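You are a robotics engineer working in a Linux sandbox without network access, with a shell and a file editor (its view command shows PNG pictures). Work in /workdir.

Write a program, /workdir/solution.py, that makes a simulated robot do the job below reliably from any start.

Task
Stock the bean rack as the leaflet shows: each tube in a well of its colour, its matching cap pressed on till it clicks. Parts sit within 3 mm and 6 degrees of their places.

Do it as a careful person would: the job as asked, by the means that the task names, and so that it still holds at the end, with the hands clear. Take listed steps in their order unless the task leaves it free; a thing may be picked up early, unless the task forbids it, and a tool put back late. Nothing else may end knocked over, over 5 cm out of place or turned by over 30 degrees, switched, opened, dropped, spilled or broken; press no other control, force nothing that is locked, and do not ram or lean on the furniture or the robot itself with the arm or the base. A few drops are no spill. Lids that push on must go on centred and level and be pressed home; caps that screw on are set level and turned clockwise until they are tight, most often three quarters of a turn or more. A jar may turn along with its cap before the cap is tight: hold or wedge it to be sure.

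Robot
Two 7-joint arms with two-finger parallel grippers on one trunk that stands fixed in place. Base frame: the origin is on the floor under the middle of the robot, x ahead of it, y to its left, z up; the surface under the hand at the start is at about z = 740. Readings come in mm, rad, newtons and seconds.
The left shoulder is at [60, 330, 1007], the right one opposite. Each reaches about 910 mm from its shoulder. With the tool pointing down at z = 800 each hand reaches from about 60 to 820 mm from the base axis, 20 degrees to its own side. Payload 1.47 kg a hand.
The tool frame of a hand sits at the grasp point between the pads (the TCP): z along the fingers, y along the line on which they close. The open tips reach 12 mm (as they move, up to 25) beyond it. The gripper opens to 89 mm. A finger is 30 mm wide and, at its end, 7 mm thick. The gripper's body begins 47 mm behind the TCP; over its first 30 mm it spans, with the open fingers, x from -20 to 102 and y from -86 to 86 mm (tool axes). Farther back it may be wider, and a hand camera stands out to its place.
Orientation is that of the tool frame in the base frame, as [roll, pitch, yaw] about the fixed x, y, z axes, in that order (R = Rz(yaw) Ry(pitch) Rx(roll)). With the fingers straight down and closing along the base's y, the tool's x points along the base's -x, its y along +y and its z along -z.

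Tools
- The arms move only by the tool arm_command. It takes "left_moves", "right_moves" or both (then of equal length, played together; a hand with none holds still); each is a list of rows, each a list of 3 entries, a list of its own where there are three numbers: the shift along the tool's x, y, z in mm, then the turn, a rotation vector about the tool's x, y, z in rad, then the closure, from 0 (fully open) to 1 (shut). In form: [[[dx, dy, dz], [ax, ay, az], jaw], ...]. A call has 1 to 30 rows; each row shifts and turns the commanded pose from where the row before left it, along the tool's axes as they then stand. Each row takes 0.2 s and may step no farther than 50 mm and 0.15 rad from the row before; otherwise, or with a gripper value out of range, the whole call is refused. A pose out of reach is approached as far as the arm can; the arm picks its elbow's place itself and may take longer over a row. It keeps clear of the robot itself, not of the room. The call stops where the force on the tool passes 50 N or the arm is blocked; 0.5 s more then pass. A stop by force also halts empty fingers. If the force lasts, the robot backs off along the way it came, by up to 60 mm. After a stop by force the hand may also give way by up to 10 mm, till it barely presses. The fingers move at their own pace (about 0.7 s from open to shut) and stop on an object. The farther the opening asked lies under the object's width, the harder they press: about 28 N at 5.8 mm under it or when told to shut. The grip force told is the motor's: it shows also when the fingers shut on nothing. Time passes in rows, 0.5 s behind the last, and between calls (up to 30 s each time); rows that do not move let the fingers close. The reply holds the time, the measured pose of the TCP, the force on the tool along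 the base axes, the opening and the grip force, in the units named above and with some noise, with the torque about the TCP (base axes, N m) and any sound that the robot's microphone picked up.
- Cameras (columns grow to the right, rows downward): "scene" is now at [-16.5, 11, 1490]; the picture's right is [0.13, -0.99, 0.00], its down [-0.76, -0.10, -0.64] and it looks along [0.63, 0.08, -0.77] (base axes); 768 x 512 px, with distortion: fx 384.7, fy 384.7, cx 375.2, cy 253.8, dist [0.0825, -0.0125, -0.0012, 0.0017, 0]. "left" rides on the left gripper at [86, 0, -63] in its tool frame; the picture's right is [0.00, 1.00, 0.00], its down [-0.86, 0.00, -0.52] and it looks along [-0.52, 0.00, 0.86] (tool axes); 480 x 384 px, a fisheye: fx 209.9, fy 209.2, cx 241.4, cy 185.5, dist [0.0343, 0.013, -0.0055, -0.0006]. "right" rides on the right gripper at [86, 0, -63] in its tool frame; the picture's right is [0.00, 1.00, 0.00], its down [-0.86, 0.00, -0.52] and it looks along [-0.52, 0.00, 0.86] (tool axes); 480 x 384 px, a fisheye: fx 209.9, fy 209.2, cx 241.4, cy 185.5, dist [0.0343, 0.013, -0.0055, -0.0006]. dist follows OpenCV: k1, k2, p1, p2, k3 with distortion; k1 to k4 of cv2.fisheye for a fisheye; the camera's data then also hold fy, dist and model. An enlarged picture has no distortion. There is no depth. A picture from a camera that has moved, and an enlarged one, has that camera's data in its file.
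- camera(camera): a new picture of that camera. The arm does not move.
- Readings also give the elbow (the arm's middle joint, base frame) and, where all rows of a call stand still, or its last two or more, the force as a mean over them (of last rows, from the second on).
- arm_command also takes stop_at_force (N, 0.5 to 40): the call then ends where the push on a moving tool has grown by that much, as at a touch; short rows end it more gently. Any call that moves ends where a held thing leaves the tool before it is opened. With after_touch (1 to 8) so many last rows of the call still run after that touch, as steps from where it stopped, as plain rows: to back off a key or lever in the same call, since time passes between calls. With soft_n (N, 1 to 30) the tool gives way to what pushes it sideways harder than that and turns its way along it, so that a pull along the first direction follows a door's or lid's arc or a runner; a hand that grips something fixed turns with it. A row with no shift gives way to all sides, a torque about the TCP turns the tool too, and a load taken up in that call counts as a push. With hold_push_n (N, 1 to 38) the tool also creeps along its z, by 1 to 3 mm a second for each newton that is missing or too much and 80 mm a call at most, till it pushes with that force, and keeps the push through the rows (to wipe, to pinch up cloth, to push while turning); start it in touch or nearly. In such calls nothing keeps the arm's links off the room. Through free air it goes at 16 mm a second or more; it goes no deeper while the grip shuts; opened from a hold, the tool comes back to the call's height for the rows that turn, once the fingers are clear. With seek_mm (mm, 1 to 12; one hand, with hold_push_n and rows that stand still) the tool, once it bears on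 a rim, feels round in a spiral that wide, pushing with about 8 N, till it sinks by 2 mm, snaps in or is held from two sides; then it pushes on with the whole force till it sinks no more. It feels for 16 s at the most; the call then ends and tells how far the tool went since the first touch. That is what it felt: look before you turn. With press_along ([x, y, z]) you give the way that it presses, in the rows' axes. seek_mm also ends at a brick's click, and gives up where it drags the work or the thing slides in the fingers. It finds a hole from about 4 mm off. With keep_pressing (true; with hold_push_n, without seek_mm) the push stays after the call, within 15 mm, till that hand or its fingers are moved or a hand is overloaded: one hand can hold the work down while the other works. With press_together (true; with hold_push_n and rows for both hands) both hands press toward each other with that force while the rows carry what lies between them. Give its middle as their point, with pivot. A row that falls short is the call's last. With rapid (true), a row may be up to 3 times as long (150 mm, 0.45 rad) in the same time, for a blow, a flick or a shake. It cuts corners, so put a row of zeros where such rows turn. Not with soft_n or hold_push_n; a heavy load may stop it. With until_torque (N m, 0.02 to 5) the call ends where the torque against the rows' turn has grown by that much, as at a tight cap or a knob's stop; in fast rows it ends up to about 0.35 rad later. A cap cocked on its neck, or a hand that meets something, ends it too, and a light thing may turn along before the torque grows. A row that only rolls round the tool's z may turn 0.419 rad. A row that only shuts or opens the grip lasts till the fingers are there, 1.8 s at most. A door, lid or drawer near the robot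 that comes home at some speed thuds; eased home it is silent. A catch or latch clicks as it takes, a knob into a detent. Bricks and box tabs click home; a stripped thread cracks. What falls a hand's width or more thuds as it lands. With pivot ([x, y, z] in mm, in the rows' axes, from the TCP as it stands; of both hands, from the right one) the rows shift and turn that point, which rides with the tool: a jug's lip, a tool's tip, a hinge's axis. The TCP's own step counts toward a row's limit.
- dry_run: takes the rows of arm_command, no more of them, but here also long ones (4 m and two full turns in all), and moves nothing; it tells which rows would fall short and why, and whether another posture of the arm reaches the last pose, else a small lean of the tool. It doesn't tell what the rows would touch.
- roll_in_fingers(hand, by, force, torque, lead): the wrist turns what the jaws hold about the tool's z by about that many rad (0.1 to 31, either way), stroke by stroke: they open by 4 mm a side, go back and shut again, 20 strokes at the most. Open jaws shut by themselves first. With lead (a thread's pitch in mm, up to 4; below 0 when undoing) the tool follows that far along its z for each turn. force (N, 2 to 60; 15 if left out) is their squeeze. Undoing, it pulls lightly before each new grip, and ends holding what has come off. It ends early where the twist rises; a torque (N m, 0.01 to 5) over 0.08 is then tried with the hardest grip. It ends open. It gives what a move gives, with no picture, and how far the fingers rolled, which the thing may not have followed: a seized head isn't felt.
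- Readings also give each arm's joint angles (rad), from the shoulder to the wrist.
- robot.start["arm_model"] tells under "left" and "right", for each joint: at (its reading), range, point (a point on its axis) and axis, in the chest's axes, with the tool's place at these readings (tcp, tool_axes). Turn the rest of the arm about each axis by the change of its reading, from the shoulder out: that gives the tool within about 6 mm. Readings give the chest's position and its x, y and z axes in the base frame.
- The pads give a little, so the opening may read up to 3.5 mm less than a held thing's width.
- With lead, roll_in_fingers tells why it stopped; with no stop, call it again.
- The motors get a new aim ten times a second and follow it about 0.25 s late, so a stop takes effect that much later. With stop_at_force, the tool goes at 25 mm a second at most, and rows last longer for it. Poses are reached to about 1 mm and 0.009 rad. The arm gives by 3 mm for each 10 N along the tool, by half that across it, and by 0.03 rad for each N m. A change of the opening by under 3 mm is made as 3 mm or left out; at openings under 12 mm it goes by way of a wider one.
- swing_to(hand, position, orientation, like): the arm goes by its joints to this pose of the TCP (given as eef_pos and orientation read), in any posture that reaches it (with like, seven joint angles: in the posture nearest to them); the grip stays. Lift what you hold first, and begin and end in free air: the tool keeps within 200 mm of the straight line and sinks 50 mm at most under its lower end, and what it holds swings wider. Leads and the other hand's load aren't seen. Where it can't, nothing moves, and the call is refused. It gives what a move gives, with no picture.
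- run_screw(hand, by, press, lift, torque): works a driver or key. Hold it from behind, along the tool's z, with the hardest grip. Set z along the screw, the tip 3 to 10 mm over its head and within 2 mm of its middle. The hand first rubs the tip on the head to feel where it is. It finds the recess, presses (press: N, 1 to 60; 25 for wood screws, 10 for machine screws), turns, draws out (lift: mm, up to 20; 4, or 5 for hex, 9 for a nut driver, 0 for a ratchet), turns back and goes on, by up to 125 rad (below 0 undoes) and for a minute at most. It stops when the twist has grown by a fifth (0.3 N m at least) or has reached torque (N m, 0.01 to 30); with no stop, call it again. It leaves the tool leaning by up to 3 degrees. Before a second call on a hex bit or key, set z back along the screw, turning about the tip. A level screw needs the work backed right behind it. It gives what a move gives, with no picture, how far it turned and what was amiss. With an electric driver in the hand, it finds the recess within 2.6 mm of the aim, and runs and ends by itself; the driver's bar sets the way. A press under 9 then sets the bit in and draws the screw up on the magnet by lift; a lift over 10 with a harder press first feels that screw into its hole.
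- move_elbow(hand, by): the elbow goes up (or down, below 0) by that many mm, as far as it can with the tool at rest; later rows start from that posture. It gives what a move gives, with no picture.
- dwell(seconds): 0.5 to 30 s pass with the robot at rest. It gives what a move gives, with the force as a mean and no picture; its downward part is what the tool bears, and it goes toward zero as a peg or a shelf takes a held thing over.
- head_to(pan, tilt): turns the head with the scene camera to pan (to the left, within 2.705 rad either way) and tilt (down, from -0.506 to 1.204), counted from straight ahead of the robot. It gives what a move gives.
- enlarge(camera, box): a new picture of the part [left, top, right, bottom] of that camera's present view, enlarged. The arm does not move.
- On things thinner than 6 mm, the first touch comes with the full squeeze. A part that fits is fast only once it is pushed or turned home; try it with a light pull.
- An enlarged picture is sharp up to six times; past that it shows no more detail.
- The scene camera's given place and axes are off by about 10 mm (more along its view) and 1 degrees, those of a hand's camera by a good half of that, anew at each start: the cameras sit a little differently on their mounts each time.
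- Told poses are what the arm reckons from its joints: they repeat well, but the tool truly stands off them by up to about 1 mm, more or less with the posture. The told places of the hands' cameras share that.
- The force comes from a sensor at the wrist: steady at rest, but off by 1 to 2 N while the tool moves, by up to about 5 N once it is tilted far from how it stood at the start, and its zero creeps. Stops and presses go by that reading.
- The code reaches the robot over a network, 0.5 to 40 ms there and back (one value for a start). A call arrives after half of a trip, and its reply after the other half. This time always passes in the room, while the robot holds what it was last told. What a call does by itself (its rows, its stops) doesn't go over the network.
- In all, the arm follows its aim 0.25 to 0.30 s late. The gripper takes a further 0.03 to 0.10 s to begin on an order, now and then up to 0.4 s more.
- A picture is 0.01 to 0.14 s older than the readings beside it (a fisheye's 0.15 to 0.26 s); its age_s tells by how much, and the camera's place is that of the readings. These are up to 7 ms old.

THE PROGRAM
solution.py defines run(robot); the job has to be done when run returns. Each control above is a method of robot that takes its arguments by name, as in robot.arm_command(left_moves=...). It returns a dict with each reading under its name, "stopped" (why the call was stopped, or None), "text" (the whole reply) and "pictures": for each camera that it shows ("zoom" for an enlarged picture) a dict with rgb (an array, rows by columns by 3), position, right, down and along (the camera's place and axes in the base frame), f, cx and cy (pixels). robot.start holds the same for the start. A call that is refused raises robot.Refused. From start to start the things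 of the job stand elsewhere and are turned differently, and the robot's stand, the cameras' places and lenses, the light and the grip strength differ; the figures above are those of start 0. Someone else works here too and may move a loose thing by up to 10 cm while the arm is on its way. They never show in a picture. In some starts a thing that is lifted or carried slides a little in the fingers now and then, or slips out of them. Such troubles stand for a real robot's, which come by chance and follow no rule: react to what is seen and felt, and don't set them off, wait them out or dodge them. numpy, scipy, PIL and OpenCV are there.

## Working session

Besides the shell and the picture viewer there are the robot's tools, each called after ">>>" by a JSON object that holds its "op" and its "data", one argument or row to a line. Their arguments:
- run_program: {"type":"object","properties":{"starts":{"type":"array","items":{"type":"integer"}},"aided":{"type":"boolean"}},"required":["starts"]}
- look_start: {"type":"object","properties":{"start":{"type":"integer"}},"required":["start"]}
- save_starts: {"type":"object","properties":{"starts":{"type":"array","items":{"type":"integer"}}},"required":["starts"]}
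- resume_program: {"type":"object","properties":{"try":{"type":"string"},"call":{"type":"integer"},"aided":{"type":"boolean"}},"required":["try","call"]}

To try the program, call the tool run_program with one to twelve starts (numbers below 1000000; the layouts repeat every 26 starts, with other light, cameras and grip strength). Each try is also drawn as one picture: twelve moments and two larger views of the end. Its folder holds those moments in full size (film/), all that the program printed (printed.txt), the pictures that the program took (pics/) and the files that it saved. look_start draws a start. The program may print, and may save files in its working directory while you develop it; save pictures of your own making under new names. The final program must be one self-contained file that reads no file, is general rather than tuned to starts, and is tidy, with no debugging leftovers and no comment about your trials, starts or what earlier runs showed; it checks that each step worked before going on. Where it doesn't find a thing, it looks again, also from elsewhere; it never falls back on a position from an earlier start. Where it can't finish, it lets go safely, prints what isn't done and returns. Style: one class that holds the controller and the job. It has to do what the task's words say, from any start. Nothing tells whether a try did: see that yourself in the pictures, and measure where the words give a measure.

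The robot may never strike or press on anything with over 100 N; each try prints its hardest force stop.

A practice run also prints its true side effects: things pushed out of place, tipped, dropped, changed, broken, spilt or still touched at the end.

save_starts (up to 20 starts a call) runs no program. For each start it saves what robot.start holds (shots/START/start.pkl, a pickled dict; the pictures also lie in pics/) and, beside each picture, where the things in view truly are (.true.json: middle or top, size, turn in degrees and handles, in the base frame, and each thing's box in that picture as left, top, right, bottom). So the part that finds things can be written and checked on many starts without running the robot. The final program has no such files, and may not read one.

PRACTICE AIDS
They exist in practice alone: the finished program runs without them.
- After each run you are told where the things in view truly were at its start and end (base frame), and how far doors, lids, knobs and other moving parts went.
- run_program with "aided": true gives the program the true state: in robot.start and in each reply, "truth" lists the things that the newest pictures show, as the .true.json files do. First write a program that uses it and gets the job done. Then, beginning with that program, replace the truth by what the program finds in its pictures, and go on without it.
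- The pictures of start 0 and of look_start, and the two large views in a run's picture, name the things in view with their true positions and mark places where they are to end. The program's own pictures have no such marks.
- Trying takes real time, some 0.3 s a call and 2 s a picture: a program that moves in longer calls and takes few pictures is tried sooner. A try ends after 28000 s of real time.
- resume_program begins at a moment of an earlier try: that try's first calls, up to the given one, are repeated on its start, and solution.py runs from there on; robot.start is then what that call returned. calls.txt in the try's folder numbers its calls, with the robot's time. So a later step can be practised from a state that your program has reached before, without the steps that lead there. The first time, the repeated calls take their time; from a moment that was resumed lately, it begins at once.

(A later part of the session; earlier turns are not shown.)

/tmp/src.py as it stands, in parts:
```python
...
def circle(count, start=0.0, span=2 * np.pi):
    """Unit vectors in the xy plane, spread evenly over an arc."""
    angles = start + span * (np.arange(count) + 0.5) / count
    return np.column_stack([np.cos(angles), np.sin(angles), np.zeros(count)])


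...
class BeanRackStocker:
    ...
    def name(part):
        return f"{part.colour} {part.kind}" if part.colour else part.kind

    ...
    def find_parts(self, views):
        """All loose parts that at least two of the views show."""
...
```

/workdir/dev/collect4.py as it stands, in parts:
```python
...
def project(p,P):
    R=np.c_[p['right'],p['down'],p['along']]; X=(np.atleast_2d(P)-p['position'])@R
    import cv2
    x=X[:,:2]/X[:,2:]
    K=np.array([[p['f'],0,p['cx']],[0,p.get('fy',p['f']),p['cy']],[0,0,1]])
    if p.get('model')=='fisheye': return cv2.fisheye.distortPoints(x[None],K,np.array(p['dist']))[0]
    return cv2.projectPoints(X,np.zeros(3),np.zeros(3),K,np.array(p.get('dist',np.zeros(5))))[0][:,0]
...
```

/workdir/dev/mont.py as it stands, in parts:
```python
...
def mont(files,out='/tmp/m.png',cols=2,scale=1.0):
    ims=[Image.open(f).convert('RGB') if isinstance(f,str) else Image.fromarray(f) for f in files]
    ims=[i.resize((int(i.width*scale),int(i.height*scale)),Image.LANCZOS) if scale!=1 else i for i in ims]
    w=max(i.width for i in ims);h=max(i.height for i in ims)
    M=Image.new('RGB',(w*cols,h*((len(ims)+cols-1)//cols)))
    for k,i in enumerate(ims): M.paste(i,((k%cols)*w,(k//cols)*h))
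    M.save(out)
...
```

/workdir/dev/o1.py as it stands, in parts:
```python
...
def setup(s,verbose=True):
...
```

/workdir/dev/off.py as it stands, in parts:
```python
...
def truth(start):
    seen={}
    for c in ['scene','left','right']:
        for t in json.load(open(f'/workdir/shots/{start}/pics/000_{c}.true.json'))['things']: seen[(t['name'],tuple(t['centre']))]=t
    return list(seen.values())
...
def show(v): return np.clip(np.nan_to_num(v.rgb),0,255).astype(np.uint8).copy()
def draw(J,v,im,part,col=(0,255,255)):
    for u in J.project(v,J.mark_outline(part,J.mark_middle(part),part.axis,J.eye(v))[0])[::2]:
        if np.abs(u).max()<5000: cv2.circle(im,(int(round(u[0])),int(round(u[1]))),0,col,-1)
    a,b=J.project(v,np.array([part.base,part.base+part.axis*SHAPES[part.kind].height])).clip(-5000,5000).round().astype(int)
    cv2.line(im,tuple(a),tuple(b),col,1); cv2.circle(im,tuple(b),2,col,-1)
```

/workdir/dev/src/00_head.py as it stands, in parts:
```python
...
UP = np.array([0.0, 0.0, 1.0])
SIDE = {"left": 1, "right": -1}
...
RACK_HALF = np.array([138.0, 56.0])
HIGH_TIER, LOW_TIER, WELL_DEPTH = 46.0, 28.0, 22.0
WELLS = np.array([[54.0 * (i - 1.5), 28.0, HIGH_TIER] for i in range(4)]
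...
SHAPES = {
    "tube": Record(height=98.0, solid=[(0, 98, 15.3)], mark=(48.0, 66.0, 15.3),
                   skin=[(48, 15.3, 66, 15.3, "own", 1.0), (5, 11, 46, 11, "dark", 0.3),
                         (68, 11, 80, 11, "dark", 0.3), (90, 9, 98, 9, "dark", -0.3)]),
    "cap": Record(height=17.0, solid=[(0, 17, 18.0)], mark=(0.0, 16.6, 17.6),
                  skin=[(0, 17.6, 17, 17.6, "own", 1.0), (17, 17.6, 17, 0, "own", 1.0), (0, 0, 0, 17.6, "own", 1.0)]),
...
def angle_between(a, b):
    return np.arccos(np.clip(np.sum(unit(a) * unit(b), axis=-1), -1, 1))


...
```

```bash
cd /workdir/dev; sed -i 's/HIGH_TIER, LOW_TIER, WELL_DEPTH = 46.0, 28.0, 22.0/HIGH_TIER, LOW_TIER, WELL_DEPTH = 46.0, 28.0, 18.0/' src/00_head.py
cat > o2.py <<'EOF'
from o1 import *
KIND={'bean tube':'tube','tube cap':'cap','bean mister':'mister','dosing funnel':'funnel'}
def cmp(p,T):
    c=p.base+p.axis*SHAPES[p.kind].height/2
    cand=[t for t in T if KIND.get(t['name'])==p.kind]
    if not cand: return 99,None,c
    t=min(cand,key=lambda t:np.linalg.norm(c-t['centre']))
    return np.linalg.norm(c-t['centre']),t,c
if __name__=='__main__':
  for s in map(int,sys.argv[1:]):
    J,V=setup(s,False); T=truth(s); ims=[]
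    for h in SIDE:
        views=[V[f'scene_{h}'],V[f'zone_{h}_0'],V[f'zone_{h}_1']]
        t=time.time(); F=J.find_parts(views); print(s,h,len(F),'%.1fs'%(time.time()-t))
        I=[show(v) for v in views]
        for p in sorted(F,key=lambda p:-p.score):
            d,t,c=cmp(p,T)
            if p.score>0 or d<8:
                print('  %-12s'%J.name(p),c.round(),'tilt %3.0f'%np.degrees(angle_between(p.axis,UP)),'score %5.0f'%p.score,'match',p.match,'sh',p.shares,('OK %.1f tilt %s'%(d,t['tilt'])) if d<12 else '')
            if d<12:
                for v,im in zip(views,I): draw(J,v,im,p)
        ims+=I
    mont(ims,cols=3,out=f'/tmp/m{s}.png')
EOF
python3 o2.py 0 6
```

```text
0 left 95 7.8s
  red tube     [761. 224. 784.] tilt  43 score  2074 match [0.82 0.57 0.87] sh [1.   0.91 0.95] OK 1.6 tilt 44
  mister       [430. 352. 753.] tilt  90 score  2066 match [0.46 0.27 0.37] sh [0.84 0.62 0.89] OK 2.5 tilt 90
  red tube     [563. 157. 753.] tilt  89 score  1733 match [0.76 0.64 0.74] sh [0.91 0.75 0.94] OK 1.9 tilt 90
  blue tube    [729. 490. 753.] tilt  88 score  1729 match [0.86 0.76 0.51] sh [0.84 0.92 0.5 ] OK 1.8 tilt 90
  green tube   [430. 424. 753.] tilt  91 score  1637 match [0.65 0.61 0.66] sh [0.91 0.77 0.92] OK 1.9 tilt 90
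  blue tube    [714. 290. 798.] tilt   3 score  1286 match [0.77 0.42 0.7 ] sh [0.78 0.75 0.75] OK 1.1 tilt 0
  red tube     [661. 413. 799.] tilt   0 score  1199 match [0.77 0.35 0.72] sh [0.72 0.66 0.8 ] OK 0.5 tilt 0
  green tube   [498. 227. 799.] tilt   1 score  1119 match [0.77 0.74 0.49] sh [0.8  0.72 0.66] OK 0.8 tilt 0
  red cap      [765. 221. 790.] tilt  48 score  1036 match [0.61 0.4  0.59] sh [0.59 0.56 0.67] 
  green cap    [418. 421. 755.] tilt  77 score   692 match [0.02 0.56 0.43] sh [0.38 0.53 0.34] 
  funnel       [453. 344. 780.] tilt 161 score   333 match [0.28 0.5  0.34] sh [0. 0. 0.] 
  funnel       [784. 239. 814.] tilt 151 score   246 match [0.   0.53 0.  ] sh [0. 0. 0.] 
  funnel       [548. 189. 790.] tilt 164 score   234 match [0.32 0.32 0.47] sh [0. 0. 0.] 
  red cap      [560. 152. 754.] tilt  76 score   205 match [ 0.54 -0.44  0.57] sh [0.55 0.25 0.53] 
  funnel       [734. 240. 772.] tilt 142 score   177 match [0.16 0.   0.24] sh [0. 0. 0.] 
  funnel       [389. 331. 829.] tilt 152 score   145 match [0.43 0.   0.  ] sh [0. 0. 0.] 
  funnel       [552. 143. 785.] tilt 161 score   131 match [0.04 0.   0.5 ] sh [0. 0. 0.] 
  funnel       [761. 241. 770.] tilt 169 score    91 match [0.1  0.   0.15] sh [0. 0. 0.] 
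  funnel       [403. 352. 786.] tilt 176 score    60 match [0.07 0.08 0.23] sh [0. 0. 0.] 
  funnel       [713. 472. 805.] tilt 167 score    20 match [0.  0.2 0. ] sh [0. 0. 0.] 
  funnel       [733. 512. 776.] tilt 166 score    18 match [0.   0.18 0.  ] sh [0. 0. 0.] 
0 right 55 3.9s
  green cap    [ 681. -333.  757.] tilt   6 score  2599 match [0.72 0.83 0.88] sh [0.2  0.98 0.98] OK 1.9 tilt 0
  blue cap     [ 452. -213.  749.] tilt  11 score  2370 match [0.79 0.63 0.78] sh [0.94 0.92 0.7 ] 
  red cap      [ 513. -180.  759.] tilt  18 score  2367 match [0.73 0.71 0.89] sh [0.66 0.78 0.88] OK 1.3 tilt 0
  green cap    [ 610. -377.  754.] tilt  29 score  2344 match [0.7  0.94 0.87] sh [0.33 1.   0.88] OK 1.9 tilt 30
  red cap      [ 694. -205.  758.] tilt  40 score  2326 match [0.77 0.67 0.87] sh [0.72 0.56 0.5 ] OK 1.3 tilt 0
  red cap      [ 540. -334.  759.] tilt  17 score  2316 match [0.76 0.75 0.74] sh [0.69 0.92 0.66] OK 1.9 tilt 0
  blue cap     [ 572. -193.  760.] tilt  31 score  2217 match [0.69 0.66 0.86] sh [0.62 0.64 0.88] OK 2.0 tilt 0
  funnel       [ 586. -263.  772.] tilt   1 score  1500 match [0.46 0.34 0.29] sh [0.19 1.   1.  ] OK 1.5 tilt 0
  green tube   [ 604. -379.  754.] tilt  93 score  1269 match [0.67 0.61 0.27] sh [0.39 0.22 0.12] 
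  red tube     [ 522. -187.  755.] tilt  88 score  1224 match [0.58 0.46 0.45] sh [0.23 0.17 0.3 ] 
  blue tube    [ 566. -196.  761.] tilt  87 score  1223 match [0.45 0.38 0.55] sh [0.25 0.34 0.41] 
  blue tube    [ 460. -209.  751.] tilt  88 score  1214 match [0.5  0.42 0.45] sh [0.25 0.27 0.28] 
  red tube     [ 529. -332.  760.] tilt  89 score  1162 match [0.54 0.35 0.45] sh [0.2  0.39 0.17] 
  red tube     [ 702. -203.  760.] tilt  95 score  1104 match [0.55 0.46 0.34] sh [0.23 0.22 0.16] 
  green tube   [ 690. -332.  759.] tilt  94 score  1015 match [0.43 0.4  0.4 ] sh [0.19 0.25 0.19] 
  red tube     [ 521. -263.  843.] tilt  42 score   340 match [-0.38  0.22  0.41] sh [0.   0.22 0.08] 
  funnel       [ 584. -198.  763.] tilt 177 score   163 match [0.   0.41 0.  ] sh [0. 0. 0.] 
  red tube     [ 811. -156.  790.] tilt  63 score   134 match [0.09 0.1  0.38] sh [0.22 0.27 0.  ] 
  blue tube    [804. -89. 798.] tilt  92 score    84 match [0.01 0.24 0.  ] sh [0.25 0.22 0.  ] 
  green tube   [ 809. -132.  793.] tilt  57 score    81 match [0.11 0.03 0.  ] sh [0.2  0.31 0.  ] 
6 left 90 7.7s
  red tube     [735. 535. 756.] tilt  90 score  1852 match [0.8  0.77 0.81] sh [0.2  0.94 0.78] OK 1.6 tilt 90
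  blue tube    [784. 305. 758.] tilt  89 score  1625 match [0.66 0.75 0.74] sh [0.28 0.75 0.86] OK 2.6 tilt 90
  green tube   [563. 538. 756.] tilt  90 score  1420 match [0.49 0.67 0.69] sh [0.16 0.94 0.77] OK 1.0 tilt 90
  mister       [502. 328. 800.] tilt   1 score  1229 match [0.41 0.18 0.32] sh [0.27 0.59 0.78] OK 3.8 tilt 0
  mister       [502. 328. 800.] tilt   3 score  1196 match [0.41 0.18 0.31] sh [0.28 0.62 0.64] OK 3.9 tilt 0
  green tube   [509. 449. 801.] tilt   1 score  1127 match [0.64 0.51 0.75] sh [0.3  0.72 0.75] OK 2.2 tilt 0
  blue tube    [643. 372. 801.] tilt   1 score  1014 match [0.66 0.38 0.64] sh [0.34 0.7  0.72] OK 2.6 tilt 0
  red tube     [610. 287. 802.] tilt   2 score   900 match [0.66 0.58 0.23] sh [0.34 0.69 0.62] OK 2.8 tilt 0
  red tube     [562. 358. 801.] tilt   2 score   872 match [0.58 0.5  0.44] sh [0.36 0.69 0.66] OK 2.7 tilt 0
  blue cap     [801. 303. 757.] tilt  50 score   589 match [0.22 0.29 0.43] sh [0.22 0.28 0.33] 
  funnel       [1018.  334.  761.] tilt  76 score   517 match [0.45 0.45 0.  ] sh [0. 0. 0.] 
  funnel       [805. 264. 789.] tilt  64 score   409 match [-0.58  0.52 -0.64] sh [0.   0.09 0.  ] 
  green cap    [560. 550. 763.] tilt  44 score   259 match [ 0.23 -0.07  0.28] sh [0.23 0.22 0.47] 
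  funnel       [787. 293. 798.] tilt 142 score   257 match [0.   0.43 0.  ] sh [0. 0. 0.] 
  mister       [1009.  345.  770.] tilt  72 score   190 match [0.   0.46 0.  ] sh [0. 0. 0.] 
  funnel       [723. 504. 782.] tilt 163 score   125 match [0.   0.45 0.  ] sh [0. 0. 0.] 
  funnel       [714. 511. 798.] tilt 164 score   124 match [0.   0.45 0.  ] sh [0. 0. 0.] 
  red cap      [733. 550. 762.] tilt  58 score    86 match [ 0.46 -0.16 -0.02] sh [0.28 0.28 0.16] 
  funnel       [745. 538. 768.] tilt 169 score    42 match [0.   0.19 0.  ] sh [0. 0. 0.] 
6 right 72 4.8s
  green cap    [ 593. -295.  759.] tilt  10 score  2681 match [0.86 0.87 0.83] sh [0.83 1.   0.84] OK 0.8 tilt 0
  green cap    [ 714. -301.  759.] tilt  42 score  2623 match [0.86 0.84 0.77] sh [0.69 0.81 0.58] OK 1.3 tilt 0
  red cap      [ 545. -122.  760.] tilt  22 score  2318 match [0.73 0.69 0.91] sh [0.8  0.77 0.33] OK 1.9 tilt 0
  red cap      [ 711. -229.  758.] tilt  41 score  2311 match [0.74 0.71 0.77] sh [0.7  0.7  0.81] OK 0.6 tilt 0
  red cap      [ 680. -103.  758.] tilt  10 score  2299 match [0.69 0.61 0.82] sh [0.77 0.97 0.98] OK 0.7 tilt 0
  blue cap     [ 627. -145.  759.] tilt  21 score  2297 match [0.67 0.67 0.86] sh [0.69 0.72 0.81] OK 0.9 tilt 0
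  blue cap     [ 572. -230.  759.] tilt  16 score  2285 match [0.74 0.71 0.72] sh [0.83 0.81 1.  ] 
  green tube   [ 588. -303.  757.] tilt  92 score  1286 match [0.5  0.61 0.38] sh [0.17 0.09 0.23] 
  red tube     [ 546. -132.  760.] tilt  88 score  1233 match [0.58 0.55 0.41] sh [0.16 0.42 0.41] 
  blue tube    [ 574. -238.  762.] tilt  94 score  1221 match [0.53 0.43 0.6 ] sh [0.19 0.44 0.42] 
  blue tube    [ 635. -141.  759.] tilt  91 score  1181 match [0.47 0.47 0.44] sh [0.23 0.33 0.12] 
  green tube   [ 712. -293.  759.] tilt  94 score  1162 match [0.43 0.53 0.51] sh [0.16 0.12 0.33] 
  red tube     [ 711. -237.  761.] tilt  94 score  1033 match [0.36 0.43 0.49] sh [0.08 0.31 0.36] 
  red tube     [ 673. -100.  758.] tilt  88 score   965 match [0.58 0.24 0.4 ] sh [0.38 0.22 0.16] 
  funnel       [ 467. -201.  759.] tilt  74 score   411 match [0.04 0.25 0.27] sh [0.86 0.   0.  ] OK 1.8 tilt 75
  funnel       [ 451. -213.  772.] tilt 153 score   259 match [-0.05  0.36  0.45] sh [0. 0. 0.] 
  funnel       [ 461. -205.  793.] tilt 173 score   242 match [0.21 0.39 0.37] sh [0. 0. 0.] 
  funnel       [ 462. -220.  774.] tilt 168 score   232 match [0.08 0.   0.44] sh [0. 0. 0.] 
  red tube     [ 662. -178.  830.] tilt  48 score   129 match [-0.37  0.04  0.27] sh [0.   0.31 0.05] 
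  green tube   [786. -46. 760.] tilt  93 score   111 match [ 0.08 -0.12  0.14] sh [0.34 0.11 0.2 ] 
  green tube   [ 792. -104.  799.] tilt 125 score   100 match [ 0.1  -0.    0.03] sh [0.25 0.2  0.17] 
  red tube     [ 804. -118.  786.] tilt  56 score    50 match [ 0.06  0.07 -0.01] sh [0.25 0.14 0.16] 
  funnel       [732. -65. 786.] tilt 154 score    21 match [ 0.   -0.01  0.15] sh [0. 0. 0.] 
  funnel       [ 573. -236.  765.] tilt 175 score    12 match [0.   0.12 0.  ] sh [0. 0. 0.] 
  blue tube    [802. -59. 794.] tilt  28 score     7 match [-0.01 -0.13  0.14] sh [0.27 0.14 0.08] 
  funnel       [ 616. -139.  766.] tilt 171 score     6 match [0.   0.   0.06] sh [0. 0. 0.] 
```

```bash
cd /workdir/dev; cat > t3.py <<'EOF'
from o2 import *
ims=[]
for s in (0,6):
    J,V=setup(s,False)
    for k in ('scene_right','zone_right_0','zone_right_1'):
        v=V[k]; c=np.array([600,-240,760.])
        u=J.project(v,c+circle(20)*190); lo=np.maximum(u.min(0),0).astype(int); hi=u.max(0).astype(int)
        a=show(v)[lo[1]:hi[1],lo[0]:hi[0]]; ims.append(cv2.resize(a,(640,int(640*a.shape[0]/a.shape[1])),interpolation=cv2.INTER_CUBIC))
mont(ims,cols=3)
EOF
python3 t3.py
```

```text
(no output)
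```

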